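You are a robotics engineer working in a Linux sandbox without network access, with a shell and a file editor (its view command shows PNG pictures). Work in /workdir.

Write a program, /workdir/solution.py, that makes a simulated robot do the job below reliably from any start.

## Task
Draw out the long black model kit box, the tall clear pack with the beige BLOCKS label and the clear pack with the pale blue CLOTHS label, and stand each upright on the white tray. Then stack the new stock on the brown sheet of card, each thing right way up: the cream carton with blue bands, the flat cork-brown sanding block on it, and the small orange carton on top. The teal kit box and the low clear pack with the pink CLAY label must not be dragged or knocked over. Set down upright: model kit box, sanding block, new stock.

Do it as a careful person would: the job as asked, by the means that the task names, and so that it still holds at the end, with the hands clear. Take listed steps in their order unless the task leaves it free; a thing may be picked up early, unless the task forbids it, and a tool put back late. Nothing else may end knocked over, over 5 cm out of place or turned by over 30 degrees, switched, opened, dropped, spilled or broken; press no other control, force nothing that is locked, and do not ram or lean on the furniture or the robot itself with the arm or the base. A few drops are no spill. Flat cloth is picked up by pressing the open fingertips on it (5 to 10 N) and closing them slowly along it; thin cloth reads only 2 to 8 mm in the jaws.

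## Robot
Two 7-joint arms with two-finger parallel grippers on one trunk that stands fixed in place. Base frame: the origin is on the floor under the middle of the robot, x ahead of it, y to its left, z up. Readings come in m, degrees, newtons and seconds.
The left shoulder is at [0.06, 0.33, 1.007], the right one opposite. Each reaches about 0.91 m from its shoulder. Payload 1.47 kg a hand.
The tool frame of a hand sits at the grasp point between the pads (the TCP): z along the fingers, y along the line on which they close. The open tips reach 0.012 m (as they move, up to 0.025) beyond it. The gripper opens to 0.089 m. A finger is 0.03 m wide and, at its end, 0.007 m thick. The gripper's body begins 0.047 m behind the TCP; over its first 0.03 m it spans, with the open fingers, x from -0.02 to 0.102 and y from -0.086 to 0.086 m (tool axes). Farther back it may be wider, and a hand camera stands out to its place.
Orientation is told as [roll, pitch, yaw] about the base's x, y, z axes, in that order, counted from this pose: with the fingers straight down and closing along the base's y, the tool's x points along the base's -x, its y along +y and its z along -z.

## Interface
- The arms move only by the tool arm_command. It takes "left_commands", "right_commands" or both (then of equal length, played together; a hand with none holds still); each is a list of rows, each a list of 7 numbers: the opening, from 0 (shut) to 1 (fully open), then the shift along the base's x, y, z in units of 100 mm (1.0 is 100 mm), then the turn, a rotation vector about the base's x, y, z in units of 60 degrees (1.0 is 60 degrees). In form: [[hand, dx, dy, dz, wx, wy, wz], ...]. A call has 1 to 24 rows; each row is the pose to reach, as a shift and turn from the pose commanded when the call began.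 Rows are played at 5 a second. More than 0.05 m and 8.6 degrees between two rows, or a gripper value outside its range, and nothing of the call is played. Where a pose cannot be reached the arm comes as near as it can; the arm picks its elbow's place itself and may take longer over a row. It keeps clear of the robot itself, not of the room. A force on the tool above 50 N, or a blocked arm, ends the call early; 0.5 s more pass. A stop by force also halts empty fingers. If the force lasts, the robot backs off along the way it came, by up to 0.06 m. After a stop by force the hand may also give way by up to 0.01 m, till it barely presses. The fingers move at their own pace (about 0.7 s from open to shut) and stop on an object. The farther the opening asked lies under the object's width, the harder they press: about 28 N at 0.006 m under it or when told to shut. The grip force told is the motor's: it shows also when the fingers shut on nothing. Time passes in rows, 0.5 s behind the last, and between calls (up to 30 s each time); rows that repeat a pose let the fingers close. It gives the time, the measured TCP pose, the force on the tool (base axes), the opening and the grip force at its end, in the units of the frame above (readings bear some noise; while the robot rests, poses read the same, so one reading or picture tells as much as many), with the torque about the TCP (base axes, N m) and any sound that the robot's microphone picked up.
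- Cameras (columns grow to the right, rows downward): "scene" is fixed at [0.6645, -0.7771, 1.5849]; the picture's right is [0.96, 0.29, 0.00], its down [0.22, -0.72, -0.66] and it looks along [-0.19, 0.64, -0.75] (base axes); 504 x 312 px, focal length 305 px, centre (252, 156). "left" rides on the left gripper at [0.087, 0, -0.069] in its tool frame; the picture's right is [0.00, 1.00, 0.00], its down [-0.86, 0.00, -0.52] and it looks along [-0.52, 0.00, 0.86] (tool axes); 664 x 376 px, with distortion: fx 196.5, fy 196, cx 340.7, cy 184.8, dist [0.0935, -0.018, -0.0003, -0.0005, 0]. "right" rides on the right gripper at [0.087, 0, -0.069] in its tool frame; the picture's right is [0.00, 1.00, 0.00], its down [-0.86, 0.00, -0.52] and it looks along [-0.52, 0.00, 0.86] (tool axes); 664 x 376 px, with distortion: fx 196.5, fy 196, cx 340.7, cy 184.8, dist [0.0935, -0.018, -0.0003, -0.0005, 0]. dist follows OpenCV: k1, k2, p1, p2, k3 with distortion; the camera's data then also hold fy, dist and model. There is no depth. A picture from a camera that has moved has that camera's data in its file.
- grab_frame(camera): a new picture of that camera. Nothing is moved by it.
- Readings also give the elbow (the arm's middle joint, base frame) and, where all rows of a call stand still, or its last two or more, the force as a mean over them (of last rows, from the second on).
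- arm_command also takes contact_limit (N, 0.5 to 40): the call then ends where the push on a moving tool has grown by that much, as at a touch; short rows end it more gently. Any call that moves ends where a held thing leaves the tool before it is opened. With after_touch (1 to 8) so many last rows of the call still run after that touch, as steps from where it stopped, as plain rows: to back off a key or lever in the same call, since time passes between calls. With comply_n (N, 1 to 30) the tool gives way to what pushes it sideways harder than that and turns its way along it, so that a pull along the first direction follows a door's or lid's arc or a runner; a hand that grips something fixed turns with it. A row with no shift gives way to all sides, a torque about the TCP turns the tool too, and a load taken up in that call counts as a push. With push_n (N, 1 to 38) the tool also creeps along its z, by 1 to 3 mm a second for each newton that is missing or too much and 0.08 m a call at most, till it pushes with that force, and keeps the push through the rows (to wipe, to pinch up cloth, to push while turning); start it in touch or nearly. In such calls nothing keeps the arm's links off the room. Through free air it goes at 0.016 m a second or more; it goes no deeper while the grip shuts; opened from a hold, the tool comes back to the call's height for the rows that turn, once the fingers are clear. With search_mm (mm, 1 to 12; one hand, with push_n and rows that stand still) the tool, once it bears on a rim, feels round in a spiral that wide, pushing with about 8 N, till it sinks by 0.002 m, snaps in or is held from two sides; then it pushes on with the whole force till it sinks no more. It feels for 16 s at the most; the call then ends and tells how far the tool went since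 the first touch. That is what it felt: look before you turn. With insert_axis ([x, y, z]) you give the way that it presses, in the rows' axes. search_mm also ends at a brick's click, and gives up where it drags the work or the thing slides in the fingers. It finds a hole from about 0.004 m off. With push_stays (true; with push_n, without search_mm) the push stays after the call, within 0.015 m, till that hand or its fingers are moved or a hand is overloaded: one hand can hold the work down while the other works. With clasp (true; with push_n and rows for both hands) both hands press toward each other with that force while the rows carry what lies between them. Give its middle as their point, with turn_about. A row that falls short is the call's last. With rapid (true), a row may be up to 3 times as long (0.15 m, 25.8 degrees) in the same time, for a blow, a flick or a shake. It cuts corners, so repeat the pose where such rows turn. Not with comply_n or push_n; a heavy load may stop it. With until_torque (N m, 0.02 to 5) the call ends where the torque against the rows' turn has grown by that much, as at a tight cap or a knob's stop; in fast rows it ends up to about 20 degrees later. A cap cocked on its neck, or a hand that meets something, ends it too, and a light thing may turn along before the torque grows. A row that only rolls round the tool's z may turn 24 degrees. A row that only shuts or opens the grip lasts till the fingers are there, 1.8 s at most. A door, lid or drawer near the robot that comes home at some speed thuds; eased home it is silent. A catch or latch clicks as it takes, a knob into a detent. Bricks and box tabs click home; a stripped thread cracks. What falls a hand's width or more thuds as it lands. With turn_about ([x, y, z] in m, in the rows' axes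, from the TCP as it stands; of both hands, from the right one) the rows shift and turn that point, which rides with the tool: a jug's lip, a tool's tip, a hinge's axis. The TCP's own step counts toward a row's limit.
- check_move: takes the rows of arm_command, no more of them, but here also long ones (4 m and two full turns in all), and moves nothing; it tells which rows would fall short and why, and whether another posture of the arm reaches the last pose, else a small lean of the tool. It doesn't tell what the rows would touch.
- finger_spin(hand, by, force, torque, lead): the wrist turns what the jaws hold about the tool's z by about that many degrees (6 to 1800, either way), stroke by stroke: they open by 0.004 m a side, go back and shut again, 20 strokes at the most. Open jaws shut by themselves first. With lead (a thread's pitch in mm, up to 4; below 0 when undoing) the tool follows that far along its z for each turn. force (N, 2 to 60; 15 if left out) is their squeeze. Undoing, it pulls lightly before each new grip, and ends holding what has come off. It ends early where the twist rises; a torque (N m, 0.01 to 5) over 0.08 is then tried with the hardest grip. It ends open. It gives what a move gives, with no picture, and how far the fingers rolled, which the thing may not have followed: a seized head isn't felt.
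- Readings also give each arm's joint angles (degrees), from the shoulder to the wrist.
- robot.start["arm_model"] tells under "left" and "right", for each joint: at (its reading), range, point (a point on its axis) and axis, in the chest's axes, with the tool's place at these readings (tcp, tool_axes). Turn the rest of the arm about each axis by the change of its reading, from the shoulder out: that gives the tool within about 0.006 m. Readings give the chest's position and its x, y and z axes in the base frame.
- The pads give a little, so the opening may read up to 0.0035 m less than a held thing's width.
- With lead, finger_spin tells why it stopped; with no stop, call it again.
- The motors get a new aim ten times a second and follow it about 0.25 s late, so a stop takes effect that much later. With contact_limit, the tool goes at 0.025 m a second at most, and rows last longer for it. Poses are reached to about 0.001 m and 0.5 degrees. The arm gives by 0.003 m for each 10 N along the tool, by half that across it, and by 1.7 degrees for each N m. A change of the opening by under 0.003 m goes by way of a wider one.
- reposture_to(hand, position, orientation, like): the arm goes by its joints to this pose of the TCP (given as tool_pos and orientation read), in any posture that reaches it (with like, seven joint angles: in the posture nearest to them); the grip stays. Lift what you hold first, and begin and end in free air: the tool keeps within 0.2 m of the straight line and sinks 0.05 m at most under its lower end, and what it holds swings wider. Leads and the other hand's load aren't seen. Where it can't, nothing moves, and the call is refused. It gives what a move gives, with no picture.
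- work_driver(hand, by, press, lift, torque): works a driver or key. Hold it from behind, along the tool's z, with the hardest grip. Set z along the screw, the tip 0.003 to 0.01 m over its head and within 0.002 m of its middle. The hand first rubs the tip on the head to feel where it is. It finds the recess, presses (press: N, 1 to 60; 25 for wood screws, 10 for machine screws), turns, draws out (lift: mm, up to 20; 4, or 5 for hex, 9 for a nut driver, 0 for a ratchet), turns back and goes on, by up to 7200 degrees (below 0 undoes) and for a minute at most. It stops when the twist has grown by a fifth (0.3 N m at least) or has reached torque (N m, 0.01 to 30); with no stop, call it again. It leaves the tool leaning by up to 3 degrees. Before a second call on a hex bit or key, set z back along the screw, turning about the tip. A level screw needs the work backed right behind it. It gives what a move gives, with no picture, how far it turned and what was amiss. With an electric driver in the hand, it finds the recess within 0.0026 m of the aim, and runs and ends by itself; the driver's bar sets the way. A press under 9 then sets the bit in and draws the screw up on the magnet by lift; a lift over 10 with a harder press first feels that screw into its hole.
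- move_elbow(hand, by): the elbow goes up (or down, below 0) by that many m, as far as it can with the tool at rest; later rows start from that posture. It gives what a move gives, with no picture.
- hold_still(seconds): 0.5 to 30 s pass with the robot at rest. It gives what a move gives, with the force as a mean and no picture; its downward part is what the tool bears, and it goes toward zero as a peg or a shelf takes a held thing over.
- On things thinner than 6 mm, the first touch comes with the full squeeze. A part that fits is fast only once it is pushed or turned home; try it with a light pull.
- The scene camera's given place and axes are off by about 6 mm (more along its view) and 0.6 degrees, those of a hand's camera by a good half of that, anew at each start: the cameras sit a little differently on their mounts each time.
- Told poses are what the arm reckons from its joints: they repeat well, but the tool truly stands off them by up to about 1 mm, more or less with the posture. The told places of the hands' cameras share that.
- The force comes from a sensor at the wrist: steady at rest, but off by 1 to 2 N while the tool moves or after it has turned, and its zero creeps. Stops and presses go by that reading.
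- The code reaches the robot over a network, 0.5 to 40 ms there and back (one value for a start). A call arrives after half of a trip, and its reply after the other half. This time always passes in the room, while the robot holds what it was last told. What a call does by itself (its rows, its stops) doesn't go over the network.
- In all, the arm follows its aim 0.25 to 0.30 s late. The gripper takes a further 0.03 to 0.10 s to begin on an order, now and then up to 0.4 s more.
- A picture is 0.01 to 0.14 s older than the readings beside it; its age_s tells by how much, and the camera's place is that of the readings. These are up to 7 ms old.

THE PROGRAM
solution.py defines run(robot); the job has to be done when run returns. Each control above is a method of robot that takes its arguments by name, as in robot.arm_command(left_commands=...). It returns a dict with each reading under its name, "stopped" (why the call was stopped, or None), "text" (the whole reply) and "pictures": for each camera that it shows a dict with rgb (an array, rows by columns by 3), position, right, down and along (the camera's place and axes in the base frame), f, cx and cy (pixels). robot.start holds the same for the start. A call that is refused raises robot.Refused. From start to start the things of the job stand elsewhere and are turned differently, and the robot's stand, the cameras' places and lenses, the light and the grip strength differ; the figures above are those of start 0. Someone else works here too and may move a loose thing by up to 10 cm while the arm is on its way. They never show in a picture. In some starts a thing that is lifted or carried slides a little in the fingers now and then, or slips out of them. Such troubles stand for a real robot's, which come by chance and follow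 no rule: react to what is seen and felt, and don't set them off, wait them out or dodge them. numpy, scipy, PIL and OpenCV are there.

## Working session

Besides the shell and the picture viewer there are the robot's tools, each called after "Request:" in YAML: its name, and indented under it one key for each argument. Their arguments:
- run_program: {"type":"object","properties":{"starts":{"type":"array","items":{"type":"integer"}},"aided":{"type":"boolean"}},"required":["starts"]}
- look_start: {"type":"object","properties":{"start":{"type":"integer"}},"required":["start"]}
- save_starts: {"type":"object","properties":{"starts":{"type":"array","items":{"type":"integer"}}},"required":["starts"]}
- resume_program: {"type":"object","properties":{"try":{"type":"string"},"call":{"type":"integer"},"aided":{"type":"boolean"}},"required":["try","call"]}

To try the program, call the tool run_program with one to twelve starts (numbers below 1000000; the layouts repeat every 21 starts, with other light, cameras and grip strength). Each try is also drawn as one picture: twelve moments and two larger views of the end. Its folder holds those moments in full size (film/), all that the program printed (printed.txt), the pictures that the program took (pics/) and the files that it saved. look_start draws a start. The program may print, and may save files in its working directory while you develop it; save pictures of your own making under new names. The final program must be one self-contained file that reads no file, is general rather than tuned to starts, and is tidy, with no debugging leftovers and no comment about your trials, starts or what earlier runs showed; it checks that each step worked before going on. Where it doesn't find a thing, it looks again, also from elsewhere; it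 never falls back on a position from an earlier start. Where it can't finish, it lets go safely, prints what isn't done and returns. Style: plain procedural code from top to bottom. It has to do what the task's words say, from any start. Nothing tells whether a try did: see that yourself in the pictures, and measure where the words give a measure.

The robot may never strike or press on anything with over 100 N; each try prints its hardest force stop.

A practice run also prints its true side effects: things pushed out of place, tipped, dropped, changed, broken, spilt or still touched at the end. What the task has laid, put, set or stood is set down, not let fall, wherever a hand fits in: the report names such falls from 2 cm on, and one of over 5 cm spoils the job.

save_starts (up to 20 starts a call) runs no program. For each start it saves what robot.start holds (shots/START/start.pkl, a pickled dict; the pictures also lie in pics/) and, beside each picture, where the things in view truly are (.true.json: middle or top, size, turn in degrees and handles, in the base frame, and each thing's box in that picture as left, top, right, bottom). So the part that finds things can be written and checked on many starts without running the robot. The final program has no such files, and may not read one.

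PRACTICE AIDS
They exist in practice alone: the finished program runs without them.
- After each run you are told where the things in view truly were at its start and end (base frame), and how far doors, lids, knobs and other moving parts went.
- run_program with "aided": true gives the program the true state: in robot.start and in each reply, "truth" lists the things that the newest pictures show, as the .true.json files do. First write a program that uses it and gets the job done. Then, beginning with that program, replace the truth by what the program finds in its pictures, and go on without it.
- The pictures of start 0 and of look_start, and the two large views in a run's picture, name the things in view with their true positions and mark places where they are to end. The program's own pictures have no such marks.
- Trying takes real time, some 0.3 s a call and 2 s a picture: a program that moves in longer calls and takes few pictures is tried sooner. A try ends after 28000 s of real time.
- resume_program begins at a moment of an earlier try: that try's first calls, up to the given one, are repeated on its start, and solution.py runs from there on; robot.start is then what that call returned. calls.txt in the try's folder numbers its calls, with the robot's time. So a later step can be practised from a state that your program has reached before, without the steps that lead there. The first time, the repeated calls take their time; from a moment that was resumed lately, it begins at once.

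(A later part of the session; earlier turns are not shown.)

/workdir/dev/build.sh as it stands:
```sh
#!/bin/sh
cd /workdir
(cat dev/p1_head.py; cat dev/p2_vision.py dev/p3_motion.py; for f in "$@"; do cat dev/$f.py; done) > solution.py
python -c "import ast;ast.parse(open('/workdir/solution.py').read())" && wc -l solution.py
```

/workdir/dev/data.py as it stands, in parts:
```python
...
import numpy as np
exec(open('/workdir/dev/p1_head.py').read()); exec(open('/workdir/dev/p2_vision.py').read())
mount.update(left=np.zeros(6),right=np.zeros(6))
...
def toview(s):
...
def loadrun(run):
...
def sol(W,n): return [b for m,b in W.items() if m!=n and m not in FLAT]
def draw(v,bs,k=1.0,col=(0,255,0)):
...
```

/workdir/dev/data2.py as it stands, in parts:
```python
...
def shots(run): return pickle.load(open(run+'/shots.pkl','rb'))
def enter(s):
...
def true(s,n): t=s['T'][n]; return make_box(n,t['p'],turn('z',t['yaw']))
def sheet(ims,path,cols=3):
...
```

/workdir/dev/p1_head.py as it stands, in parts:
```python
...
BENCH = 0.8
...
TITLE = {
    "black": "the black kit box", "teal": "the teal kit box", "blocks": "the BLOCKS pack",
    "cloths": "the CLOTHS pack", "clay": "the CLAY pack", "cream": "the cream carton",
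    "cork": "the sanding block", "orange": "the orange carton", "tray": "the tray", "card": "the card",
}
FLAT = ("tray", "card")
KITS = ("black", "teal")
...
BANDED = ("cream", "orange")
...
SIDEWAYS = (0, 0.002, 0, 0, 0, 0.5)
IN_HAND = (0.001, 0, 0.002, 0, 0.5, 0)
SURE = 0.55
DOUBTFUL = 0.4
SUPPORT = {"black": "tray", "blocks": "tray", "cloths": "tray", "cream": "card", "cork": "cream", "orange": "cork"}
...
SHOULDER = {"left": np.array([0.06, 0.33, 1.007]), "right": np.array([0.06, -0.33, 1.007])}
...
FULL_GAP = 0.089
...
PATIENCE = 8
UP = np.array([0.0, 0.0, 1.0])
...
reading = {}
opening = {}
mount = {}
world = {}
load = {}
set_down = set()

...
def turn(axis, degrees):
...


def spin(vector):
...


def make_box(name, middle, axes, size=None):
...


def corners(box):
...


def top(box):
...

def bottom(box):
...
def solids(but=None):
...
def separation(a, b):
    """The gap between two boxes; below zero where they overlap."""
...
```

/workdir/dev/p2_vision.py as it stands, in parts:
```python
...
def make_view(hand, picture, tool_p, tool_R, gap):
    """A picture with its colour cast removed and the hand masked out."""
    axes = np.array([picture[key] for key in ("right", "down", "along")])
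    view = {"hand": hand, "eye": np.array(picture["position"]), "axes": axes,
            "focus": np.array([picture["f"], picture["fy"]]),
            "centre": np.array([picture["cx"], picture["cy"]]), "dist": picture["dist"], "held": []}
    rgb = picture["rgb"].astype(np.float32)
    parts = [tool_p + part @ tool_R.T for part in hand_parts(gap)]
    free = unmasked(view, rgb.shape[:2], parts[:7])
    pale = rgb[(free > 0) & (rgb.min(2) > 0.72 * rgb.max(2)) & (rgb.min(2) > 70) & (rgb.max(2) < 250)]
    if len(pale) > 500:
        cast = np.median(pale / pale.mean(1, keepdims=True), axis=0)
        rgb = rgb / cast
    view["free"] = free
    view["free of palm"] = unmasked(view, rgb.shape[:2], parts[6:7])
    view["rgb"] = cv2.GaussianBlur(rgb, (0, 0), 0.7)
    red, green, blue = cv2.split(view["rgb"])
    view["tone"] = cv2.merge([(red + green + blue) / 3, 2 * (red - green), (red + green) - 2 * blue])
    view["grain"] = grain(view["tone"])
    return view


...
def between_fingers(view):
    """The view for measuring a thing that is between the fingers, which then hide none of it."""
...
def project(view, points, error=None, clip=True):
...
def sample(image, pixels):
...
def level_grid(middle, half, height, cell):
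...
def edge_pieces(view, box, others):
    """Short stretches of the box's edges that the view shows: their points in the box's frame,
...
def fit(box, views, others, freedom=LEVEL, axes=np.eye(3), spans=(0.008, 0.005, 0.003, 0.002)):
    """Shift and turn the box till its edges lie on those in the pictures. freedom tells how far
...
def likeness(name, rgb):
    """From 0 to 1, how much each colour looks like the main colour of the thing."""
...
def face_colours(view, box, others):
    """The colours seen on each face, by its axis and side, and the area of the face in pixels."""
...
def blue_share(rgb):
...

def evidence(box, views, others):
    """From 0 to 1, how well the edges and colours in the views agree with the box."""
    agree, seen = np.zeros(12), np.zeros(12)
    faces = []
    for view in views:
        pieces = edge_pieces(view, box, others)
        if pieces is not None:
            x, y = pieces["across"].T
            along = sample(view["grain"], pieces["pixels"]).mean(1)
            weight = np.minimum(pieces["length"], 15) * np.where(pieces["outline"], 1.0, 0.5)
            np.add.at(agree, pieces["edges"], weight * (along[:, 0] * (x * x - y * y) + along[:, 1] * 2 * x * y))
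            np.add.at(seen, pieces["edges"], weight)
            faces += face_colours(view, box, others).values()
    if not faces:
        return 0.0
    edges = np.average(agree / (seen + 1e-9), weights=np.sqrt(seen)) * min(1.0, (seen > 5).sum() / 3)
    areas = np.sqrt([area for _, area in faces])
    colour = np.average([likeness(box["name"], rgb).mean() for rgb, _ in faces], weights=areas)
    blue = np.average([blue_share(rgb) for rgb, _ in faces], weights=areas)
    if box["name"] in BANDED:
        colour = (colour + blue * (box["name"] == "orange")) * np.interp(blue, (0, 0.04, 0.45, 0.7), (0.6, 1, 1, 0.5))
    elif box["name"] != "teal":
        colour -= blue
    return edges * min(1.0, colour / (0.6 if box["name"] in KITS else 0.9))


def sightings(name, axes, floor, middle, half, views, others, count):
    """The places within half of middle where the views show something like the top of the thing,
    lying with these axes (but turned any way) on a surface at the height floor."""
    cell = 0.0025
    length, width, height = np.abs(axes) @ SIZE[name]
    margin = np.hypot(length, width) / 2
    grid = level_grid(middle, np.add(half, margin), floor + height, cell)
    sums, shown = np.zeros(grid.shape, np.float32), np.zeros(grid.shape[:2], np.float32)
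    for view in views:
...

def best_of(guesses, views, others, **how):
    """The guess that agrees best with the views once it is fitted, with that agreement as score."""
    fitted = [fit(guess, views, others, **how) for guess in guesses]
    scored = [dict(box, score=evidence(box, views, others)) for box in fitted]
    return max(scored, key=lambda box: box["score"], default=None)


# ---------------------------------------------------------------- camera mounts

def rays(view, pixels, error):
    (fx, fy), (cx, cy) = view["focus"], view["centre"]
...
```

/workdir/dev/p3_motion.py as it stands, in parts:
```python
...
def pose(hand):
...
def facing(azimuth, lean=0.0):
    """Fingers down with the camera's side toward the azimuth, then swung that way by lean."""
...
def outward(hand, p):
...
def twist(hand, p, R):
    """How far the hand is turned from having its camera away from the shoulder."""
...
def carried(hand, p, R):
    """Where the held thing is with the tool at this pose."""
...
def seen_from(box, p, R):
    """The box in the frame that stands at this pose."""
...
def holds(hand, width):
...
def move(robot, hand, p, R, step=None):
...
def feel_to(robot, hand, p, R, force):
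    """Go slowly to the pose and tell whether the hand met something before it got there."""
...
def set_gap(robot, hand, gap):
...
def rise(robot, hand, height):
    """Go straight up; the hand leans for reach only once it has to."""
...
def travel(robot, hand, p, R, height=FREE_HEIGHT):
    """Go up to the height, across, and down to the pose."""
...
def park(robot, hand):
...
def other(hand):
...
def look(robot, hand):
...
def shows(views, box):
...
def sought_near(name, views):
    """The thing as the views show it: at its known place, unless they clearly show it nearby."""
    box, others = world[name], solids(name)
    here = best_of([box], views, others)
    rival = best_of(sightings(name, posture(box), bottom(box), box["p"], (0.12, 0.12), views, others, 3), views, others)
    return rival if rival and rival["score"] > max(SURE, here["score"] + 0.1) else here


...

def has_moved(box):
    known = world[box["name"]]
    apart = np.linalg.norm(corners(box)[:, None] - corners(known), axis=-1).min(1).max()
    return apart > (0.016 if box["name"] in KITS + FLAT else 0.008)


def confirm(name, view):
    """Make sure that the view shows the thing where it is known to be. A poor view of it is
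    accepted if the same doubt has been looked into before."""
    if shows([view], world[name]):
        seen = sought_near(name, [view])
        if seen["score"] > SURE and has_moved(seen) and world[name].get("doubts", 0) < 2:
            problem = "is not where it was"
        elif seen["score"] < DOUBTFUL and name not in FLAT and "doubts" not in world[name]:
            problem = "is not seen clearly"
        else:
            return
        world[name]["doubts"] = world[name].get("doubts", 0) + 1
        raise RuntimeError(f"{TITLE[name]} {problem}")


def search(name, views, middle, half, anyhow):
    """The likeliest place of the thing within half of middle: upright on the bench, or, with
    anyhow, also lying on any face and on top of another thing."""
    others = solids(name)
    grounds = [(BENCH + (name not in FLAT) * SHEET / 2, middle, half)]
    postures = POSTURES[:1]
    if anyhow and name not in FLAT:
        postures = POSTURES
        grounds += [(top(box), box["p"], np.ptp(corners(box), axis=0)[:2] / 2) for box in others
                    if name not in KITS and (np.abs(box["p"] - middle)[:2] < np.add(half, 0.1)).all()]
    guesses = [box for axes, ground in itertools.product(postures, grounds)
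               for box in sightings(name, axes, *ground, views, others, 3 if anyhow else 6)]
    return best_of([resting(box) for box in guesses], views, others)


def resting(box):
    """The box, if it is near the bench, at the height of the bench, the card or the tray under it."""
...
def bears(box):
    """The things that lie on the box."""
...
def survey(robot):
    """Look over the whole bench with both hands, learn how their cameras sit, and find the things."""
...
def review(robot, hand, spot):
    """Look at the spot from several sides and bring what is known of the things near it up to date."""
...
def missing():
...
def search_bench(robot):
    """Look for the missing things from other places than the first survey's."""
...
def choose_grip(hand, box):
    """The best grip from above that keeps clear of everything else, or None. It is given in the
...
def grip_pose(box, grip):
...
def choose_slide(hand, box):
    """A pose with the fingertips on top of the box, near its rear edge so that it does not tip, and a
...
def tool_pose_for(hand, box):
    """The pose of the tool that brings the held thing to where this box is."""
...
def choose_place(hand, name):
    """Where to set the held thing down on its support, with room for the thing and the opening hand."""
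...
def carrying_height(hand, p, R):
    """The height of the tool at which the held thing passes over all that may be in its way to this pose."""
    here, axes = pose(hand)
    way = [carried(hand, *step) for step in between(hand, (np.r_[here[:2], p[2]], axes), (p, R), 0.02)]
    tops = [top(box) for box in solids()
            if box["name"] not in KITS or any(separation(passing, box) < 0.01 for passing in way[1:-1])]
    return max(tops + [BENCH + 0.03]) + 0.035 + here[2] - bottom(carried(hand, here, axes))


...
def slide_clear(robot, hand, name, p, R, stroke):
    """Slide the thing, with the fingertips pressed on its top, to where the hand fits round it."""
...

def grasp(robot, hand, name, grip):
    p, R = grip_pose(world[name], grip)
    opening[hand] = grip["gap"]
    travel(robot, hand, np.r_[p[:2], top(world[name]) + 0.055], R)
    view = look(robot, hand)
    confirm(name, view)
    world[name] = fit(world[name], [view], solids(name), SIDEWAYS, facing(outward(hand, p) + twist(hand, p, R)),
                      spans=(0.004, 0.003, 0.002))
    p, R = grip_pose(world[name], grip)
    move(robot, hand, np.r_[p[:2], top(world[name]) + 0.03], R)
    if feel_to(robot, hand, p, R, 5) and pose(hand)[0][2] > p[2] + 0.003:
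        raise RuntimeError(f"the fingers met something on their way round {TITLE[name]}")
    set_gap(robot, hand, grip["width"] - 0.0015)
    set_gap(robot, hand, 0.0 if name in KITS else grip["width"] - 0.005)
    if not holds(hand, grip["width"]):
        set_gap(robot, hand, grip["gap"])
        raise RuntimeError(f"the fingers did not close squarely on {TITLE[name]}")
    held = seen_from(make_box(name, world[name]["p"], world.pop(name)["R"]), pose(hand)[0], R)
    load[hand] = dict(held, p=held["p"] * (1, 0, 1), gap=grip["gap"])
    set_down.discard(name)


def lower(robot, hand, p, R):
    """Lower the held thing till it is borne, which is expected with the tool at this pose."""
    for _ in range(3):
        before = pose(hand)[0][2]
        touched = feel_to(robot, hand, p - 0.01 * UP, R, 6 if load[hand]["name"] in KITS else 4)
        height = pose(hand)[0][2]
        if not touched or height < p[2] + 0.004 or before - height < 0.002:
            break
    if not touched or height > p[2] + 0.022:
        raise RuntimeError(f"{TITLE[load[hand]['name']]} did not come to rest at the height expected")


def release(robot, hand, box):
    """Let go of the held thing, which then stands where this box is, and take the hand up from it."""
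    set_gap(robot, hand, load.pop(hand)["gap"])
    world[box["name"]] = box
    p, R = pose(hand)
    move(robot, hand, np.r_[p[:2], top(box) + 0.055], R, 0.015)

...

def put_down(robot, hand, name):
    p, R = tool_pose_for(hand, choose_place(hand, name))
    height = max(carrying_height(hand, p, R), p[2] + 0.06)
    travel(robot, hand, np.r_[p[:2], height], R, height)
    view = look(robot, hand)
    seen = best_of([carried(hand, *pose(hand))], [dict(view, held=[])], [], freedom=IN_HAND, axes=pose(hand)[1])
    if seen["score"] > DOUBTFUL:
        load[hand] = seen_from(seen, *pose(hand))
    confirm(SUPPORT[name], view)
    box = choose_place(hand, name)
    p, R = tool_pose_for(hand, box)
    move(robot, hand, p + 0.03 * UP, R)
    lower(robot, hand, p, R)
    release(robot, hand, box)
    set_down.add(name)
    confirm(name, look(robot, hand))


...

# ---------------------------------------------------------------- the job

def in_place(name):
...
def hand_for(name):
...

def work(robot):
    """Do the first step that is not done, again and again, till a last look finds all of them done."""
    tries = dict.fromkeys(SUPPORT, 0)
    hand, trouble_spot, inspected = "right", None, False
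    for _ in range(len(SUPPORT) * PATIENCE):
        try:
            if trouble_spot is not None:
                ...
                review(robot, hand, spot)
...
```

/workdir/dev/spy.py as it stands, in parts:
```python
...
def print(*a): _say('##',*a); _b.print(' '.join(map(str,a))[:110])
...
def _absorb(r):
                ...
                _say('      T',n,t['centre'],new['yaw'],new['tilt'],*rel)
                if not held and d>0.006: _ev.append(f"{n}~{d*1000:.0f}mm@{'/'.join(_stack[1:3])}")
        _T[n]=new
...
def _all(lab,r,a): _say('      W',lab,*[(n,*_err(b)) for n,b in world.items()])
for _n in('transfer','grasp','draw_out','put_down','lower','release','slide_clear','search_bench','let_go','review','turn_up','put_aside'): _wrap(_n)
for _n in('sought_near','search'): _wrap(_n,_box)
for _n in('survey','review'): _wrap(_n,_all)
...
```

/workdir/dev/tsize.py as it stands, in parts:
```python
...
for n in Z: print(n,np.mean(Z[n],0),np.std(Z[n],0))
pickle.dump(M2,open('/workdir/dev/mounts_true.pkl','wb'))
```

```bash
cd /workdir && python - <<'EOF'
v=open('dev/p2_vision.py').read()
a=v.index("def evidence("); b=v.index("def sightings(")
v=v[:a]+'''def edge_agreement(box, views, others):
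    """From 0 to 1, how well the views show edges where the box has them."""
    agree, seen = np.zeros(12), np.full(12, 1e-9)
    for view in views:
        pieces = edge_pieces(view, box, others)
        if pieces is not None:
            x, y = pieces["across"].T
            along = sample(view["grain"], pieces["pixels"]).mean(1)
            weight = np.minimum(pieces["length"], 15) * np.where(pieces["outline"], 1.0, 0.5)
            np.add.at(agree, pieces["edges"], weight * (along[:, 0] * (x * x - y * y) + along[:, 1] * 2 * x * y))
            np.add.at(seen, pieces["edges"], weight)
    return np.average(agree / seen, weights=np.sqrt(seen)) * min(1.0, (seen > 5).sum() / 3)


def colour_agreement(box, views, others):
    """From 0 to 1, how well the colours on the box's faces suit the thing."""
    faces = [face for view in views for face in face_colours(view, box, others).values()]
    if not faces:
        return 0.0
    areas = np.sqrt([area for _, area in faces])
    colour = np.average([likeness(box["name"], rgb).mean() for rgb, _ in faces], weights=areas)
    blue = np.average([blue_share(rgb) for rgb, _ in faces], weights=areas)
    if box["name"] in BANDED:
        colour = (colour + blue * (box["name"] == "orange")) * np.interp(blue, (0, 0.04, 0.45, 0.7), (0.6, 1, 1, 0.5))
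    elif box["name"] != "teal":
        colour -= blue
    return np.clip(colour / (0.6 if box["name"] in KITS else 0.9), 0, 1)


'''+v[b:]
v=v.replace('''    scored = [dict(box, score=evidence(box, views, others)) for box in fitted]''','''    scored = [dict(box, score=edge_agreement(box, views, others) * colour_agreement(box, views, others))
              for box in fitted]''')
v=v.replace("def best_of(guesses, views, others, **how):","def best_of(guesses, views, others):").replace("fit(guess, views, others, **how)","fit(guess, views, others)")
open('dev/p2_vision.py','w').write(v)
EOF
cat > dev/thand.py <<'EOF'
exec(open('/workdir/dev/data2.py').read())
E={}
rng=np.random.default_rng(0)
for run in sorted(glob.glob('runs/009_*')):
    for i,s in enumerate(shots(run)):
        if s['load'] and 'put_down' in s['tag']:
            v=between_fingers(enter(s)); h=s['cam']; n=load[h]['name']; p,R=pose(h); t=true(s,n); b=carried(h,p,R)
            b=dict(b,p=b['p']+UP*rng.uniform(0,.012))
            for k,fr in enumerate([(0.001,0.001,0.003,0,1,0.5),(0.002,0.002,0.003,0.5,1,0.5),(0.002,0.002,0.004,0.5,2,0.5)]):
                G=[fit(dict(b,p=b['p']-UP*d),[v],[],fr,R,(.004,.003,.002,.0015)) for d in np.arange(0,.042,.005)]
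                sc=[edge_agreement(g,[v],[])-3*np.linalg.norm(g['p']-b['p']) for g in G]; g=G[np.argmax(sc)]
                alt=max([x for x,o in zip(sc,G) if np.linalg.norm(o['p']-g['p'])>.008],default=0)
                pit=np.degrees(np.arcsin(g['R'][2,0]))
                E.setdefault((n,k),[]).append([*((g['p']-t['p'])@R*1000),abs(pit)-s['T'][n]['tilt'],max(sc)-alt,max(sc)])
for n in sorted(E):
    e=np.array(E[n]); print(str(n).ljust(14),'mean',e.mean(0).round(1)[:4],'max',np.abs(e).max(0).round(1)[:4],'score',np.percentile(e[:,-1],[0,50]),'margin',np.percentile(e[:,-2],[0,50]))
EOF
python dev/thand.py
```

```text
('black', 0)   mean [-0.6  0.2  6.3 -0.1] max [ 2.6  1.7 13.7  1. ] score [0.21 0.33] margin [0.04 0.12]
('black', 1)   mean [-0.6  0.2  2.6 -0.1] max [2.6 1.9 7.8 1. ] score [0.31 0.44] margin [0.06 0.21]
('black', 2)   mean [-0.6  0.2  2.1 -0.1] max [2.6 1.9 7.8 0.9] score [0.31 0.53] margin [0.07 0.23]
('blocks', 0)  mean [-1.2 -0.1 -1.   0. ] max [3.4 1.5 2.2 0.9] score [0.34 0.57] margin [0.22 0.49]
('blocks', 1)  mean [-1.9  0.4 -1.3 -0.1] max [4.1 1.8 2.4 0.9] score [0.58 0.61] margin [0.26 0.39]
('blocks', 2)  mean [-2.   0.4 -1.3  0.3] max [4.2 1.7 2.4 1.3] score [0.59 0.63] margin [0.26 0.4 ]
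('cloths', 0)  mean [-1.1  0.  -1.7 -0.1] max [3.1 1.5 3.2 1. ] score [0.34 0.55] margin [0.17 0.4 ]
('cloths', 1)  mean [-1.9  0.  -2.  -0.1] max [3.7 1.7 2.3 0.8] score [0.56 0.62] margin [0.3  0.39]
('cloths', 2)  mean [-2.   0.  -2.  -0.1] max [3.7 1.7 2.7 0.8] score [0.57 0.62] margin [0.34 0.39]
('cork', 0)    mean [ 0.2  0.8 -1.2 -0.2] max [1.1 2.  2.6 1.1] score [0.69 0.8 ] margin [0.35 0.72]
('cork', 1)    mean [ 0.1  0.9 -1.3 -0.1] max [1.1 2.2 2.7 1. ] score [0.78 0.81] margin [0.44 0.73]
('cork', 2)    mean [ 0.1  0.9 -1.3 -0.1] max [1.1 2.2 2.7 0.9] score [0.78 0.8 ] margin [0.41 0.7 ]
('cream', 0)   mean [ 0.4  0.2 -0.4 -0.5] max [5.1 1.9 8.2 2.3] score [0.15 0.64] margin [0.01 0.43]
('cream', 1)   mean [-0.4  0.8  0.5 -0.5] max [2.7 2.1 8.3 2.6] score [0.39 0.78] margin [0.03 0.43]
('cream', 2)   mean [-0.3  0.9  0.3 -0.1] max [2.7 2.1 1.8 1.8] score [0.5  0.79] margin [0.18 0.49]
('orange', 0)  mean [-0.2  0.1 -1.2 -0.3] max [1.8 0.9 4.1 1.8] score [0.42 0.6 ] margin [0.06 0.3 ]
('orange', 1)  mean [-0.7  0.6 -0.1 -0.3] max [2.  2.2 3.9 1.8] score [0.5  0.66] margin [0.17 0.32]
('orange', 2)  mean [-0.6  0.6 -0.2 -0.1] max [1.9 2.3 4.4 2.2] score [0.5  0.66] margin [0.16 0.29]
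```

```bash
cd /workdir && cat > dev/tat.py <<'EOF'
exec(open('/workdir/dev/data2.py').read())
M=pickle.load(open('/workdir/dev/mounts_true.pkl','rb')); E={}; ims=[]
rng=np.random.default_rng(0)
def pattern(box,view,shift=0):
    cell=.001
    grid=level_grid((0,0),box['size'][:2]/2+.003,0,cell)@box['R'].T+np.r_[box['p'][:2],top(box)]+shift
    px=project(view,grid); free=sample(view['free of palm'],px).astype(np.float32); g=np.log(sample(view['tone'],px)[...,0]+10)*free
    fine,coarse=[cv2.GaussianBlur(g,(0,0),s)/(cv2.GaussianBlur(free,(0,0),s)+1e-6) for s in(1.5,4)]
    return np.tanh((fine-coarse)/.05)*free,free
def ncc(a,b):
    both=a[1]*b[1]; x,y=a[0]*both,b[0]*both
    return cv2.matchTemplate(np.pad(x,5),y,cv2.TM_CCORR_NORMED).max()
for run in M:
    S=loadrun(run); mount.update(M[run])
    for i,s in enumerate(S):
        t=s['tag'].split()
        if (t[0]=='at' or s['tag'] in('test','held black')) and S[i-1]['tag'].startswith('pre'):
            n=S[i-1]['tag'].split()[1].replace('carton','cream'); W=s['W']; b=W[n]; b0=S[i-1]['W'][n]; v=toview(s); u=toview(S[i-1]); o=sol(W,n)
            A=pattern(b,v); tr=ncc(pattern(b0,u),A)
            ds=[rng.uniform(.015,.07)*b['R']@turn('z',rng.choice([0,180])+rng.normal()*10)[:,0] for _ in range(10)]
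            fa=[ncc(pattern(b0,u,d),A) for d in ds]
            w=between_fingers(v); fr=(.003,.003,.001,0,0,2); sp=(.004,.003,.002,.0015)
            et=edge_agreement(fit(b,[w],o,fr,spans=sp),[w],o); ef=[edge_agreement(fit(dict(b,p=b['p']+d),[w],o,fr,spans=sp),[w],o) for d in ds]
            E.setdefault(n,[]).append((tr,max(fa),et,max(ef)))
for n in E:
    e=np.array(E[n]); print(n.ljust(7),'ncc true',np.percentile(e[:,0],[0,20,50]),'false',np.percentile(e[:,1],[50,100]),'edge true',np.percentile(e[:,2],[0,20,50]),'false',np.percentile(e[:,3],[50,100]))
EOF
python dev/tat.py
```

```text
black   ncc true [0.2  0.27 0.47] false [0.28 0.41] edge true [0.23 0.46 0.51] false [0.55 0.7 ]
blocks  ncc true [0.66 0.76 0.8 ] false [0.35 0.5 ] edge true [0.55 0.59 0.62] false [0.21 0.32]
cloths  ncc true [0.56 0.71 0.73] false [0.31 0.54] edge true [0.39 0.57 0.6 ] false [0.27 0.33]
cream   ncc true [0.46 0.53 0.58] false [0.31 0.45] edge true [0.43 0.74 0.77] false [0.36 0.47]
cork    ncc true [0.43 0.61 0.71] false [0.2  0.44] edge true [0.81 0.85 0.85] false [0.44 0.54]
orange  ncc true [0.33 0.35 0.51] false [0.24 0.34] edge true [0.61 0.78 0.85] false [0.44 0.62]
```

```bash
cd /workdir && cat > dev/tdown.py <<'EOF'
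exec(open('/workdir/dev/data2.py').read())
M=pickle.load(open('/workdir/dev/mounts_true.pkl','rb')); E={}; ims=[]
rng=np.random.default_rng(0)
for run in M:
    S=loadrun(run); mount.update(M[run])
    for i,s in enumerate(S):
        t=s['tag'].split()
        if t[0] in('down','near') and t[1] in('cork','orange'):
            n=SUPPORT[t[1]]; W=s['W']; b=W[n]; v=toview(s); o=[x for x in sol(W,n) if x['name']!=t[1]]; v['held']=[dict(W[t[1]],size=W[t[1]]['size']+.006)]
            ds=[rng.uniform(.02,.1)*turn('z',rng.uniform(0,360))[:,0] for _ in range(20)]
            def sc(b):
                f=fit(b,[v],o,(.003,.003,0,0,0,2),spans=(.004,.003,.002)); return edge_agreement(f,[v],o),colour_agreement(f,[v],o),sum(a for _,a in face_colours(v,f,o).values())
            E.setdefault(s['tag'],[]).append(sc(b))
            if t[0]=='down' and len(ims)<6: ims.append(draw(v,[b])[40:280,170:510])
for n in E:
    e=np.array(E[n]); print(n.ljust(12),'edge',np.sort(e[:,0]),'col',np.sort(e[:,1]),'area',e[:,2].mean())
sheet(ims,'v/down.png')
EOF
python dev/tdown.py
```

```text
near cork    edge [0.88 0.9  0.92 0.93 0.93 0.94 0.94 0.95] col [0.67 0.85 0.86 0.92 0.93 1.   1.   1.  ] area 1086.2016023650285
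down cork    edge [0.91 0.95 0.96 0.97 0.97 0.98 0.98 0.98] col [0.   0.48 0.56 0.57 0.62 0.64 0.65 1.  ] area 2100.18868395767
near orange  edge [0.66 0.69 0.72 0.76 0.78 0.8  0.81 0.82 0.82] col [1. 1. 1. 1. 1. 1. 1. 1. 1.] area 2327.5460636517337
down orange  edge [0.65 0.65 0.66 0.7  0.71 0.72 0.73 0.78 0.79] col [1. 1. 1. 1. 1. 1. 1. 1. 1.] area 2284.5956008169765
```

View /workdir/v/down.png

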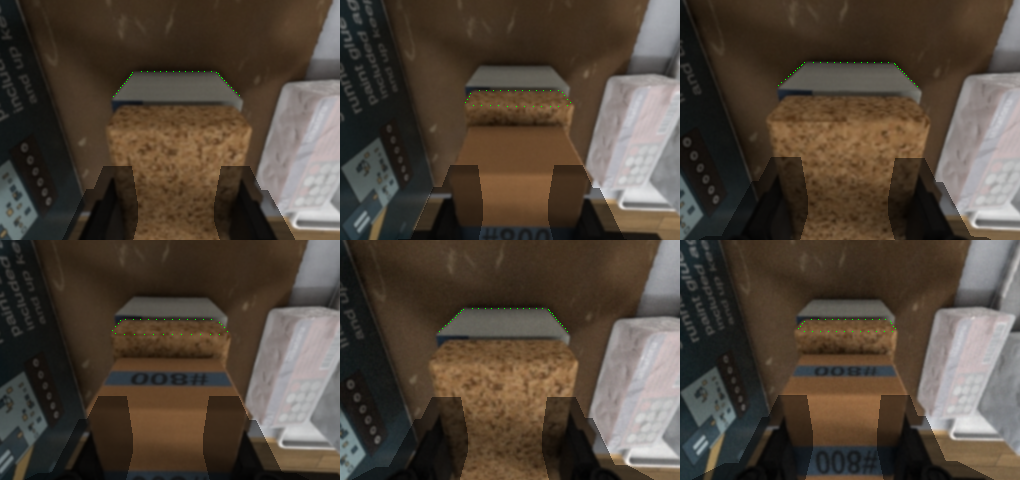

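```bash
cd /workdir && python - <<'EOF'
h=open('dev/p1_head.py').read()
h=h.replace("IN_HAND = (0.001, 0, 0.002, 0, 0.5, 0)","CLOSE = (0.003, 0.003, 0.001, 0, 0, 2)\nIN_HAND = (0.002, 0.002, 0.004, 0.5, 2, 0.5)\nFINE = (0.004, 0.003, 0.002, 0.0015)")
h=h.replace("world = {}\n","world = {}\norigin = {}\n")
open('dev/p1_head.py','w').write(h)
v=open('dev/p2_vision.py').read()
v=v.replace('''

# ---------------------------------------------------------------- camera mounts''','''

def best_shifted(box, shifts, view, others, freedom, axes):
    """The box at the one of these shifts where its edges agree best with a close view; small shifts are preferred."""
    fitted = [fit(dict(box, p=box["p"] + shift), [view], others, freedom, axes, FINE) for shift in shifts]
    scored = [dict(guess, score=edge_agreement(guess, [view], others) - 3 * np.linalg.norm(guess["p"] - box["p"]))
              for guess in fitted]
    return max(scored, key=lambda guess: guess["score"])


# ---------------------------------------------------------------- camera mounts''')
open('dev/p2_vision.py','w').write(v)
p=open('dev/p3_motion.py').read()
def rep(a,b):
    global p
    assert p.count(a)==1,a
    p=p.replace(a,b)
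def section(a,b,new):
    global p
    p=p[:p.index(a)]+new+p[p.index(b):]
rep('''    here = best_of([box], views, others)
    rival''','''    here = best_of([box], views, others)
    if here["score"] > 0.8:
        return here
    rival''')
section('def confirm(','def search(','''def doubt(name, problem, times=1):
    """Break off to look again, unless a good look has already laid this many such doubts to rest."""
    doubts = world[name].setdefault("doubts", [])
    if doubts.count(problem) < times:
        doubts.append(problem)
        raise RuntimeError(f"{TITLE[name]} {problem}")


def confirm(name, view):
    """Make sure that the view shows the thing, and those around it, where they are known to be."""
    for box in list(world.values()):
        if separation(box, world[name]) < 0.06 and shows([view], box):
            seen = sought_near(box["name"], [view])
            if seen["score"] > SURE and has_moved(seen, 0.008 if box["name"] == name else 0.016):
                doubt(box["name"], "is not where it was", 2)
            if seen["score"] < DOUBTFUL and box["name"] == name and name not in FLAT:
                doubt(name, "is not seen clearly")


''')
rep('''def has_moved(box):
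    known = world[box["name"]]
    apart = np.linalg.norm(corners(box)[:, None] - corners(known), axis=-1).min(1).max()
    return apart > (0.016 if box["name"] in KITS + FLAT else 0.008)
''','''def apart(a, b):
    """How far the corners of one box lie from those of the other at the most."""
    return np.linalg.norm(corners(a)[:, None] - corners(b), axis=-1).min(1).max()


def has_moved(box, tolerance=0.008):
    return apart(box, world[box["name"]]) > tolerance + 0.008 * (box["name"] in KITS + FLAT)
''')
rep("+ 0.035 + here[2]","+ 0.045 + here[2]")
section('def grasp(','# ---------------------------------------------------------------- the job','''def grasp(robot, hand, name, grip):
    """Come down round the thing, looking at it from just above and again before the fingers close gently."""
    p, R = grip_pose(world[name], grip)
    level = facing(outward(hand, p) + twist(hand, p, R))
    opening[hand] = grip["gap"]
    travel(robot, hand, np.r_[p[:2], top(world[name]) + 0.055], R)
    view = look(robot, hand)
    confirm(name, view)
    world[name] = fit(world[name], [view], solids(name), SIDEWAYS, level, FINE)
    p, R = grip_pose(world[name], grip)
    move(robot, hand, np.r_[p[:2], top(world[name]) + 0.035], R)
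    if feel_to(robot, hand, p, R, 5) and pose(hand)[0][2] > p[2] + 0.003:
        raise RuntimeError(f"the fingers met something on their way round {TITLE[name]}")
    if name not in KITS:
        shifts = np.outer(np.linspace(-0.06, 0.06, 21), level[:, 0])
        seen = best_shifted(world[name], shifts, between_fingers(look(robot, hand)), solids(name), CLOSE, level)
        if seen["score"] < 0.3 or has_moved(seen):
            doubt(name, "is not between the fingers", 1 + (seen["score"] > DOUBTFUL))
    set_gap(robot, hand, grip["width"] - 0.0015)
    set_gap(robot, hand, 0.0 if name in KITS else grip["width"] - 0.005)
    if not holds(hand, grip["width"]):
        set_gap(robot, hand, grip["gap"])
        raise RuntimeError(f"the fingers did not close squarely on {TITLE[name]}")
    box = make_box(name, world[name]["p"], world[name]["R"])
    origin.setdefault(name, box)
    load[hand] = dict(squared(seen_from(box, pose(hand)[0], R)), gap=grip["gap"])
    set_down.discard(name)
    del world[name]


def squared(box):
    """The box, given in the tool frame, as the pads hold it: centred and flat between them."""
    across = max(np.r_[box["R"].T, -box["R"].T], key=lambda axis: axis[1])
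    return dict(box, p=box["p"] * (1, 0, 1), R=spin(np.cross(across, (0, 1, 0))) @ box["R"])


def check_load(hand, view):
    """Take note if the view shows that the held thing has slid or tilted in the fingers."""
    p, R = pose(hand)
    shifts = np.outer(np.linspace(0, 0.042, 15), -UP)
    seen = best_shifted(carried(hand, p, R), shifts, between_fingers(view), [], IN_HAND, R)
    seen = squared(seen_from(seen, p, R))
    if seen["score"] > 0.25 and apart(seen, load[hand]) > 0.006:
        load[hand] = seen


def lower(robot, hand, p, R):
    """Lower the held thing till it is borne, which is expected with the tool at this pose. A touch
    that comes early counts only if it comes again."""
    name = load[hand]["name"]
    for _ in range(4):
        before = pose(hand)[0][2]
        if not feel_to(robot, hand, p - 0.014 * UP, R, 6 if name in KITS else 4):
            raise RuntimeError(f"nothing was felt under {TITLE[name]}")
        if pose(hand)[0][2] < p[2] + 0.004 or pose(hand)[0][2] > before - 0.002:
            return


def release(robot, hand, box):
    """Let go of the held thing, which then stands where this box is, and take the hand up from it."""
    set_gap(robot, hand, load.pop(hand)["gap"])
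    world[box["name"]] = dict(box)
    p, R = pose(hand)
    move(robot, hand, np.r_[p[:2], top(box) + 0.055], R, 0.015)


def draw_out(robot, hand, shift):
    """Pull the held thing out along its length, just off the ground, and let it stand there."""
    p, R = pose(hand)
    box = carried(hand, p + shift, R)
    move(robot, hand, p + 0.003 * UP, R)
    move(robot, hand, p + 0.003 * UP + shift, R, 0.008)
    lower(robot, hand, p + shift, R)
    level = turn("z", np.degrees(np.arctan2(box["R"][1, 0], box["R"][0, 0])))
    release(robot, hand, resting(make_box(box["name"], box["p"], level)))


def put_down(robot, hand, place, support=None):
    """Carry the held thing to the place, and let go of it once it is felt and seen to stand there."""
    goal = tool_pose_for(hand, place)
    rise(robot, hand, carrying_height(hand, *goal))
    check_load(hand, look(robot, hand))
    p, R = tool_pose_for(hand, place)
    height = carrying_height(hand, p, R)
    travel(robot, hand, np.r_[p[:2], height], R, height)
    view = look(robot, hand)
    check_load(hand, view)
    if support:
        confirm(support, view)
    p, R = tool_pose_for(hand, place)
    move(robot, hand, p + 0.035 * UP, R)
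    lower(robot, hand, p, R)
    early = pose(hand)[0][2] > p[2] + 0.008
    if support and (early or support not in FLAT):
        view = look(robot, hand)
        check_load(hand, view)
        if early and bottom(carried(hand, *pose(hand))) > bottom(place) + 0.008:
            doubt(support, "seems to have something lying on it")
        if support not in FLAT:
            seen = best_shifted(world[support], [0], view, solids(support), CLOSE, np.eye(3))
            if seen["score"] < DOUBTFUL:
                doubt(support, "is not seen under the hand")
    release(robot, hand, place)


def take(robot, hand, name):
    """Grip the thing for carrying, or, if it is hemmed in, only bring it to where it can be gripped."""
    grip = choose_grip(hand, world[name])
    slide = None if name in KITS or (grip and grip["easy"]) else choose_slide(hand, world[name])
    if slide:
        slide_clear(robot, hand, name, *slide)
    elif grip:
        grasp(robot, hand, name, grip)
        off_middle = grip["p"][0]
        if abs(off_middle) > 0.06 and name in KITS:
            length = carried(hand, *pose(hand))["R"][:, 0] * (1, 1, 0)
            draw_out(robot, hand, length * (off_middle - 0.03 * np.sign(off_middle)))
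    else:
        raise RuntimeError(f"the hand cannot get at {TITLE[name]}")


def deliver(robot, hand, name):
    put_down(robot, hand, choose_place(hand, name), SUPPORT[name])
    set_down.add(name)
    confirm(name, look(robot, hand))


def put_back(robot, hand):
    """Return the held thing to where it was first taken from."""
    place = origin[load[hand]["name"]]
    if any(separation(place, box) < -0.004 for box in solids()):
        raise RuntimeError(f"there is no room to put {TITLE[place['name']]} back")
    put_down(robot, hand, place)


''')
rep('''    return max(tops + [BENCH + 0.03]) + 0.045''','''    return max(tops + [BENCH + 0.03]) + 0.045''')
p=p[:p.index('def work(')]+'''def advance(robot, hand, name):
    """Work toward having the thing in its place; what lies on it or is in the hand instead is put back first."""
    if not load:
        park(robot, other(hand))
        uppermost = name
        while bears(world[uppermost]):
            uppermost = bears(world[uppermost])[0]["name"]
        take(robot, hand, uppermost)
    if load and load[hand]["name"] == name and not missing():
        deliver(robot, hand, name)
    elif load:
        put_back(robot, hand)


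def work(robot):
    """Do the first step that is not done, again and again, till a last look finds all of them done."""
    tries = dict.fromkeys(SUPPORT, 0)
    hand, trouble_spot, inspected = "right", None, False
    for _ in range(len(SUPPORT) * PATIENCE):
        try:
            if not world:
                survey(robot)
            elif trouble_spot is not None:
                spot, trouble_spot = trouble_spot, None
                review(robot, hand, spot)
            if missing() and not load:
                search_bench(robot)
                if missing():
                    print("Not found:", ", ".join(TITLE[name] for name in missing()))
                    return
            name = next((name for name in SUPPORT if not in_place(name)), None)
            if name is None and not inspected:
                hand = "right"
                park(robot, "left")
                review(robot, hand, (world["cream"]["p"] + world["black"]["p"]) / 2)
                inspected = True
            elif name is None or tries[name] == PATIENCE:
                return
            else:
                tries[name] += 1
                hand, inspected = hand if load else hand_for(name), False
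                advance(robot, hand, name)
        except (RuntimeError, robot.Refused) as trouble:
            print("Looking again:", trouble)
            trouble_spot = pose(hand)[0]


def run(robot):
    for record in (reading, world, origin, load, set_down):
        record.clear()
    reading.update(robot.start)
    for hand in SHOULDER:
        opening[hand], mount[hand] = FULL_GAP, np.zeros(6)
    work(robot)
    for step, hand in [(put_back, hand) for hand in load] + [(park, hand) for hand in SHOULDER]:
        try:
            step(robot, hand)
        except (RuntimeError, robot.Refused) as trouble:
            print("While clearing the hands:", trouble)
    undone = [f"{TITLE[name]} on {TITLE[SUPPORT[name]]}" for name in SUPPORT if not in_place(name)]
    print("Not done: " + "; ".join(undone) if undone else "The job is done.")
'''
open('dev/p3_motion.py','w').write(p)
s=open('dev/spy.py').read()
s=s.replace("('transfer','grasp'","('advance','grasp'").replace("'put_aside'","'put_back'").replace("for _n in('sought_near','search')","for _n in('sought_near','search','best_shifted')")
s=s.replace("""                if not held and d>0.006:""","""                if rel and abs(rel[1][2]-_H.get(n,rel[3][2]))>5 and rel[1][2]<110: _ev.append(f"slide:{n}:{rel[1][2]-_H.get(n,rel[3][2]):.0f}")
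                if rel: _H[n]=rel[1][2]
                elif not held: _H.pop(n,0)
                if not held and d>0.006:""").replace("_T={};","_T={}; _H={};")
open('dev/spy.py','w').write(s)
EOF
dev/build.sh spy
```

```text
1270 solution.py
```

Request:
run_program:
  starts: [42,49,14,19,60,61]
  aided: true

```text
start 42: the program ran to its end; ended at 279 s after 154 calls; force stops 0; side effects: none; picture: runs/010_start42/film.png
truly, at the start (base frame, m): model kit box middle [0.52, -0.028, 0.892], turned -90.0 degrees; drying tray middle [0.56, -0.361, 0.806], turned 0.0 degrees; sanding block pack middle [0.505, -0.096, 0.859], turned -90.0 degrees; cloth pack middle [0.515, -0.156, 0.844], turned -90.0 degrees; putty box middle [0.465, 0.347, 0.838], turned 14.0 degrees; cardboard sheet middle [0.55, -0.05, 0.802], turned 0.0 degrees; sanding block middle [0.605, 0.182, 0.815], turned 66.0 degrees; sanding sponge pack middle [0.493, 0.492, 0.822], turned -123.0 degrees; model kit box middle [0.58, 0.055, 0.894], turned -90.0 degrees; clay pack middle [0.52, -0.215, 0.823], turned 0.0 degrees; cockpit print middle [0.79, -0.08, 0.918], turned -90.0 degrees; loaded build plate middle [0.79, -0.05, 0.856], turned -90.0 degrees; turret print middle [0.79, -0.018, 0.921], turned -90.0 degrees
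truly, at the end (base frame, m): model kit box middle [0.566, -0.425, 0.892], turned -90.0 degrees; drying tray middle [0.56, -0.361, 0.806], turned 0.0 degrees; sanding block pack middle [0.63, -0.29, 0.859], turned -90.0 degrees; cloth pack middle [0.489, -0.29, 0.844], turned -90.0 degrees; putty box middle [0.514, -0.09, 0.842], turned 0.0 degrees; cardboard sheet middle [0.55, -0.05, 0.802], turned 0.0 degrees; sanding block middle [0.514, -0.091, 0.895], turned 0.0 degrees; sanding sponge pack middle [0.512, -0.09, 0.932], turned -90.0 degrees; model kit box middle [0.58, 0.055, 0.894], turned -90.0 degrees; clay pack middle [0.52, -0.215, 0.823], turned 0.0 degrees; support raft middle [0.45, -0.6, 0.812], turned -90.0 degrees; printed hull middle [0.55, -0.65, 0.815], turned -90.0 degrees
truly, parts that move: curing chamber door turns from 0 (shut) to 115 (open) degrees: 0 at the start, 0 to 0 on the way, 0 at the end
The job is done.
EV slide:black:6 slide:black:-9 slide:black:6 slide:blocks:7 | calls 154 real 461

start 49: the program ran to its end; ended at 277 s after 151 calls; force stops 0; side effects: none; picture: runs/010_start49/film.png
truly, at the start (base frame, m): model kit box middle [0.57, -0.028, 0.892], turned -90.0 degrees; drying tray middle [0.61, -0.361, 0.806], turned 0.0 degrees; sanding block pack middle [0.692, -0.155, 0.859], turned -134.0 degrees; cloth pack middle [0.565, -0.156, 0.844], turned -90.0 degrees; putty box middle [0.48, 0.214, 0.838], turned 87.0 degrees; cardboard sheet middle [0.6, -0.05, 0.802], turned 0.0 degrees; sanding block middle [0.618, 0.207, 0.815], turned 167.0 degrees; sanding sponge pack middle [0.564, 0.465, 0.822], turned 70.0 degrees; model kit box middle [0.63, 0.055, 0.894], turned -90.0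 degrees; clay pack middle [0.57, -0.216, 0.823], turned 0.0 degrees
truly, at the end (base frame, m): model kit box middle [0.61, -0.426, 0.892], turned -90.0 degrees; drying tray middle [0.61, -0.361, 0.806], turned 0.0 degrees; sanding block pack middle [0.678, -0.291, 0.859], turned -90.0 degrees; cloth pack middle [0.54, -0.291, 0.844], turned -90.0 degrees; putty box middle [0.566, -0.089, 0.842], turned 0.0 degrees; cardboard sheet middle [0.6, -0.05, 0.802], turned 0.0 degrees; sanding block middle [0.565, -0.09, 0.895], turned 180.0 degrees; sanding sponge pack middle [0.566, -0.089, 0.932], turned 90.0 degrees; model kit box middle [0.63, 0.055, 0.894], turned -90.0 degrees; clay pack middle [0.57, -0.216, 0.823], turned 0.0 degrees; support raft middle [0.5, -0.6, 0.812], turned -90.0 degrees; printed hull middle [0.6, -0.65, 0.815], turned -90.0 degrees
truly, parts that move: curing chamber door turns from 0 (shut) to 115 (open) degrees: 0 at the start, 0 to 0 on the way, 0 at the end
The job is done.
EV | calls 151 real 448

start 14: the program ran to its end; ended at 328 s after 183 calls; force stops 0; side effects: none; picture: runs/010_start14/film.png
truly, at the start (base frame, m): model kit box middle [0.57, 0.072, 0.892], turned -90.0 degrees; drying tray middle [0.61, -0.261, 0.806], turned 0.0 degrees; sanding block pack middle [0.555, 0.004, 0.859], turned -90.0 degrees; cloth pack middle [0.565, -0.056, 0.844], turned -90.0 degrees; putty box middle [0.525, 0.511, 0.838], turned -11.0 degrees; cardboard sheet middle [0.6, 0.05, 0.802], turned 0.0 degrees; sanding block middle [0.67, 0.256, 0.815], turned -5.0 degrees; sanding sponge pack middle [0.664, 0.627, 0.822], turned -112.0 degrees; model kit box middle [0.63, 0.155, 0.894], turned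 -90.0 degrees; clay pack middle [0.57, -0.115, 0.823], turned 0.0 degrees
truly, at the end (base frame, m): model kit box middle [0.609, -0.325, 0.892], turned -89.0 degrees; drying tray middle [0.61, -0.261, 0.806], turned 0.0 degrees; sanding block pack middle [0.675, -0.192, 0.859], turned -90.0 degrees; cloth pack middle [0.539, -0.19, 0.844], turned -90.0 degrees; putty box middle [0.566, 0.012, 0.842], turned 0.0 degrees; cardboard sheet middle [0.6, 0.05, 0.802], turned 0.0 degrees; sanding block middle [0.566, 0.012, 0.895], turned 0.0 degrees; sanding sponge pack middle [0.567, 0.012, 0.932], turned -90.0 degrees; model kit box middle [0.63, 0.155, 0.894], turned -90.0 degrees; clay pack middle [0.57, -0.115, 0.823], turned 0.0 degrees; support raft middle [0.5, -0.5, 0.812], turned -90.0 degrees; printed hull middle [0.6, -0.55, 0.815], turned -90.0 degrees
truly, parts that move: curing chamber door turns from 0 (shut) to 115 (open) degrees: 0 at the start, 0 to 0 on the way, 0 at the end
Looking again: the orange carton slipped out of the fingers
The job is done.
EV cork~50mm@slide_clear cork slide:cork:6 slide:cork:6 thud@147 slide:orange:-228 | calls 183 real 478

start 19: the program ran to its end; ended at 273 s after 150 calls; force stops 0; side effects: none; picture: runs/010_start19/film.png
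truly, at the start (base frame, m): model kit box middle [0.47, 0.072, 0.892], turned -90.0 degrees; drying tray middle [0.51, -0.261, 0.806], turned 0.0 degrees; sanding block pack middle [0.592, -0.049, 0.859], turned -90.0 degrees; cloth pack middle [0.465, -0.056, 0.844], turned -90.0 degrees; putty box middle [0.481, 0.531, 0.838], turned -173.0 degrees; cardboard sheet middle [0.5, 0.05, 0.802], turned 0.0 degrees; sanding block middle [0.516, 0.332, 0.815], turned 150.0 degrees; sanding sponge pack middle [0.39, 0.283, 0.822], turned 7.0 degrees; model kit box middle [0.53, 0.155, 0.894], turned -90.0 degrees; clay pack middle [0.47, -0.118, 0.823], turned 0.0 degrees; turret print middle [0.74, 0.082, 0.921], turned -90.0 degrees; printed cockpit middle [0.72, 0.26, 0.814], turned -70.0 degrees; steel parts tray middle [0.72, 0.3, 0.81], turned -88.0 degrees; printed turret middle [0.72, 0.34, 0.817], turned -70.0 degrees; cockpit print middle [0.74, 0.02, 0.918], turned -90.0 degrees; loaded build plate middle [0.74, 0.05, 0.856], turned -90.0 degrees
truly, at the end (base frame, m): model kit box middle [0.511, -0.324, 0.892], turned -90.0 degrees; drying tray middle [0.51, -0.261, 0.806], turned 0.0 degrees; sanding block pack middle [0.581, -0.189, 0.859], turned -90.0 degrees; cloth pack middle [0.441, -0.189, 0.844], turned -90.0 degrees; putty box middle [0.465, 0.011, 0.842], turned 180.0 degrees; cardboard sheet middle [0.5, 0.05, 0.802], turned 0.0 degrees; sanding block middle [0.463, 0.009, 0.895], turned 180.0 degrees; sanding sponge pack middle [0.464, 0.01, 0.932], turned -90.0 degrees; model kit box middle [0.53, 0.155, 0.894], turned -90.0 degrees; clay pack middle [0.47, -0.118, 0.823], turned 0.0 degrees; support raft middle [0.4, -0.5, 0.812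], turned -90.0 degrees; printed hull middle [0.5, -0.55, 0.815], turned -90.0 degrees; masking tape middle [0.64, -0.525, 0.809], turned -90.0 degrees
truly, parts that move: curing chamber door turns from 0 (shut) to 115 (open) degrees: 0 at the start, 0 to 0 on the way, 0 at the end; kitchen scale tare button slides from 0 (shut) to 2 (open) mm: -0 at the start, -0 to -0 on the way, -0 at the end
The job is done.
EV slide:cream:46 | calls 150 real 443

start 60: the program ran to its end; ended at 273 s after 150 calls; force stops 0; side effects: none; picture: runs/010_start60/film.png
truly, at the start (base frame, m): model kit box middle [0.57, 0.022, 0.892], turned -90.0 degrees; drying tray middle [0.61, -0.311, 0.806], turned 0.0 degrees; sanding block pack middle [0.555, -0.046, 0.859], turned -90.0 degrees; cloth pack middle [0.565, -0.106, 0.844], turned -90.0 degrees; putty box middle [0.487, 0.254, 0.838], turned -9.0 degrees; cardboard sheet middle [0.6, 0.0, 0.802], turned 0.0 degrees; sanding block middle [0.672, 0.379, 0.815], turned 21.0 degrees; sanding sponge pack middle [0.486, 0.401, 0.822], turned -29.0 degrees; model kit box middle [0.63, 0.105, 0.894], turned -90.0 degrees; clay pack middle [0.57, -0.165, 0.823], turned 0.0 degrees
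truly, at the end (base frame, m): model kit box middle [0.61, -0.374, 0.892], turned -90.0 degrees; drying tray middle [0.61, -0.311, 0.806], turned 0.0 degrees; sanding block pack middle [0.679, -0.239, 0.859], turned -90.0 degrees; cloth pack middle [0.54, -0.239, 0.844], turned -90.0 degrees; putty box middle [0.566, -0.037, 0.842], turned 0.0 degrees; cardboard sheet middle [0.6, 0.0, 0.802], turned 0.0 degrees; sanding block middle [0.566, -0.037, 0.895], turned 0.0 degrees; sanding sponge pack middle [0.566, -0.037, 0.932], turned -90.0 degrees; model kit box middle [0.63, 0.105, 0.894], turned -90.0 degrees; clay pack middle [0.57, -0.165, 0.823], turned 0.0 degrees; support raft middle [0.5, -0.55, 0.812], turned -90.0 degrees; printed hull middle [0.6, -0.6, 0.815], turned -90.0 degrees
truly, parts that move: top drawer slides from 0 (shut) to 340 (open) mm: 0 at the start, 0 to 0 on the way, 0 at the end; curing chamber door turns from 0 (shut) to 115 (open) degrees: 0 at the start, 0 to 0 on the way, 0 at the end
The job is done.
EV | calls 150 real 409

start 61: the program ran to its end; ended at 319 s after 176 calls; force stops 0; side effects: none; picture: runs/010_start61/film.png
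truly, at the start (base frame, m): model kit box middle [0.47, 0.072, 0.892], turned -90.0 degrees; drying tray middle [0.51, -0.261, 0.806], turned 0.0 degrees; sanding block pack middle [0.592, -0.049, 0.859], turned -90.0 degrees; cloth pack middle [0.465, -0.056, 0.844], turned -90.0 degrees; putty box middle [0.481, 0.531, 0.838], turned -173.0 degrees; cardboard sheet middle [0.5, 0.05, 0.802], turned 0.0 degrees; sanding block middle [0.516, 0.332, 0.815], turned 150.0 degrees; sanding sponge pack middle [0.39, 0.283, 0.822], turned 7.0 degrees; model kit box middle [0.53, 0.155, 0.894], turned -90.0 degrees; clay pack middle [0.47, -0.118, 0.823], turned 0.0 degrees; cockpit print middle [0.74, 0.02, 0.918], turned -90.0 degrees; turret print middle [0.74, 0.082, 0.921], turned -90.0 degrees; loaded build plate middle [0.74, 0.05, 0.856], turned -90.0 degrees; printed cockpit middle [0.72, 0.26, 0.814], turned -70.0 degrees; steel parts tray middle [0.72, 0.3, 0.81], turned -88.0 degrees; printed turret middle [0.72, 0.34, 0.817], turned -70.0 degrees
truly, at the end (base frame, m): model kit box middle [0.516, -0.325, 0.892], turned -90.0 degrees; drying tray middle [0.51, -0.261, 0.806], turned 0.0 degrees; sanding block pack middle [0.58, -0.19, 0.859], turned -90.0 degrees; cloth pack middle [0.44, -0.191, 0.844], turned -90.0 degrees; putty box middle [0.466, 0.009, 0.842], turned 180.0 degrees; cardboard sheet middle [0.5, 0.05, 0.802], turned 0.0 degrees; sanding block middle [0.465, 0.01, 0.895], turned 180.0 degrees; sanding sponge pack middle [0.466, 0.01, 0.932], turned -90.0 degrees; model kit box middle [0.53, 0.155, 0.894], turned -90.0 degrees; clay pack middle [0.47, -0.118, 0.823], turned 0.0 degrees; support raft middle [0.4, -0.5, 0.812],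 turned -90.0 degrees; printed hull middle [0.5, -0.55, 0.815], turned -90.0 degrees; masking tape middle [0.64, -0.525, 0.809], turned -90.0 degrees; printed cockpit middle [0.67, 0.52, 0.812], turned -90.0 degrees
truly, parts that move: curing chamber door turns from 0 (shut) to 115 (open) degrees: 0 at the start, 0 to 0 on the way, 0 at the end
Looking again: the card is not where it was
Looking again: the cream carton slipped out of the fingers
The job is done.
EV slide:black:-6 slide:orange:6 | calls 176 real 519
```

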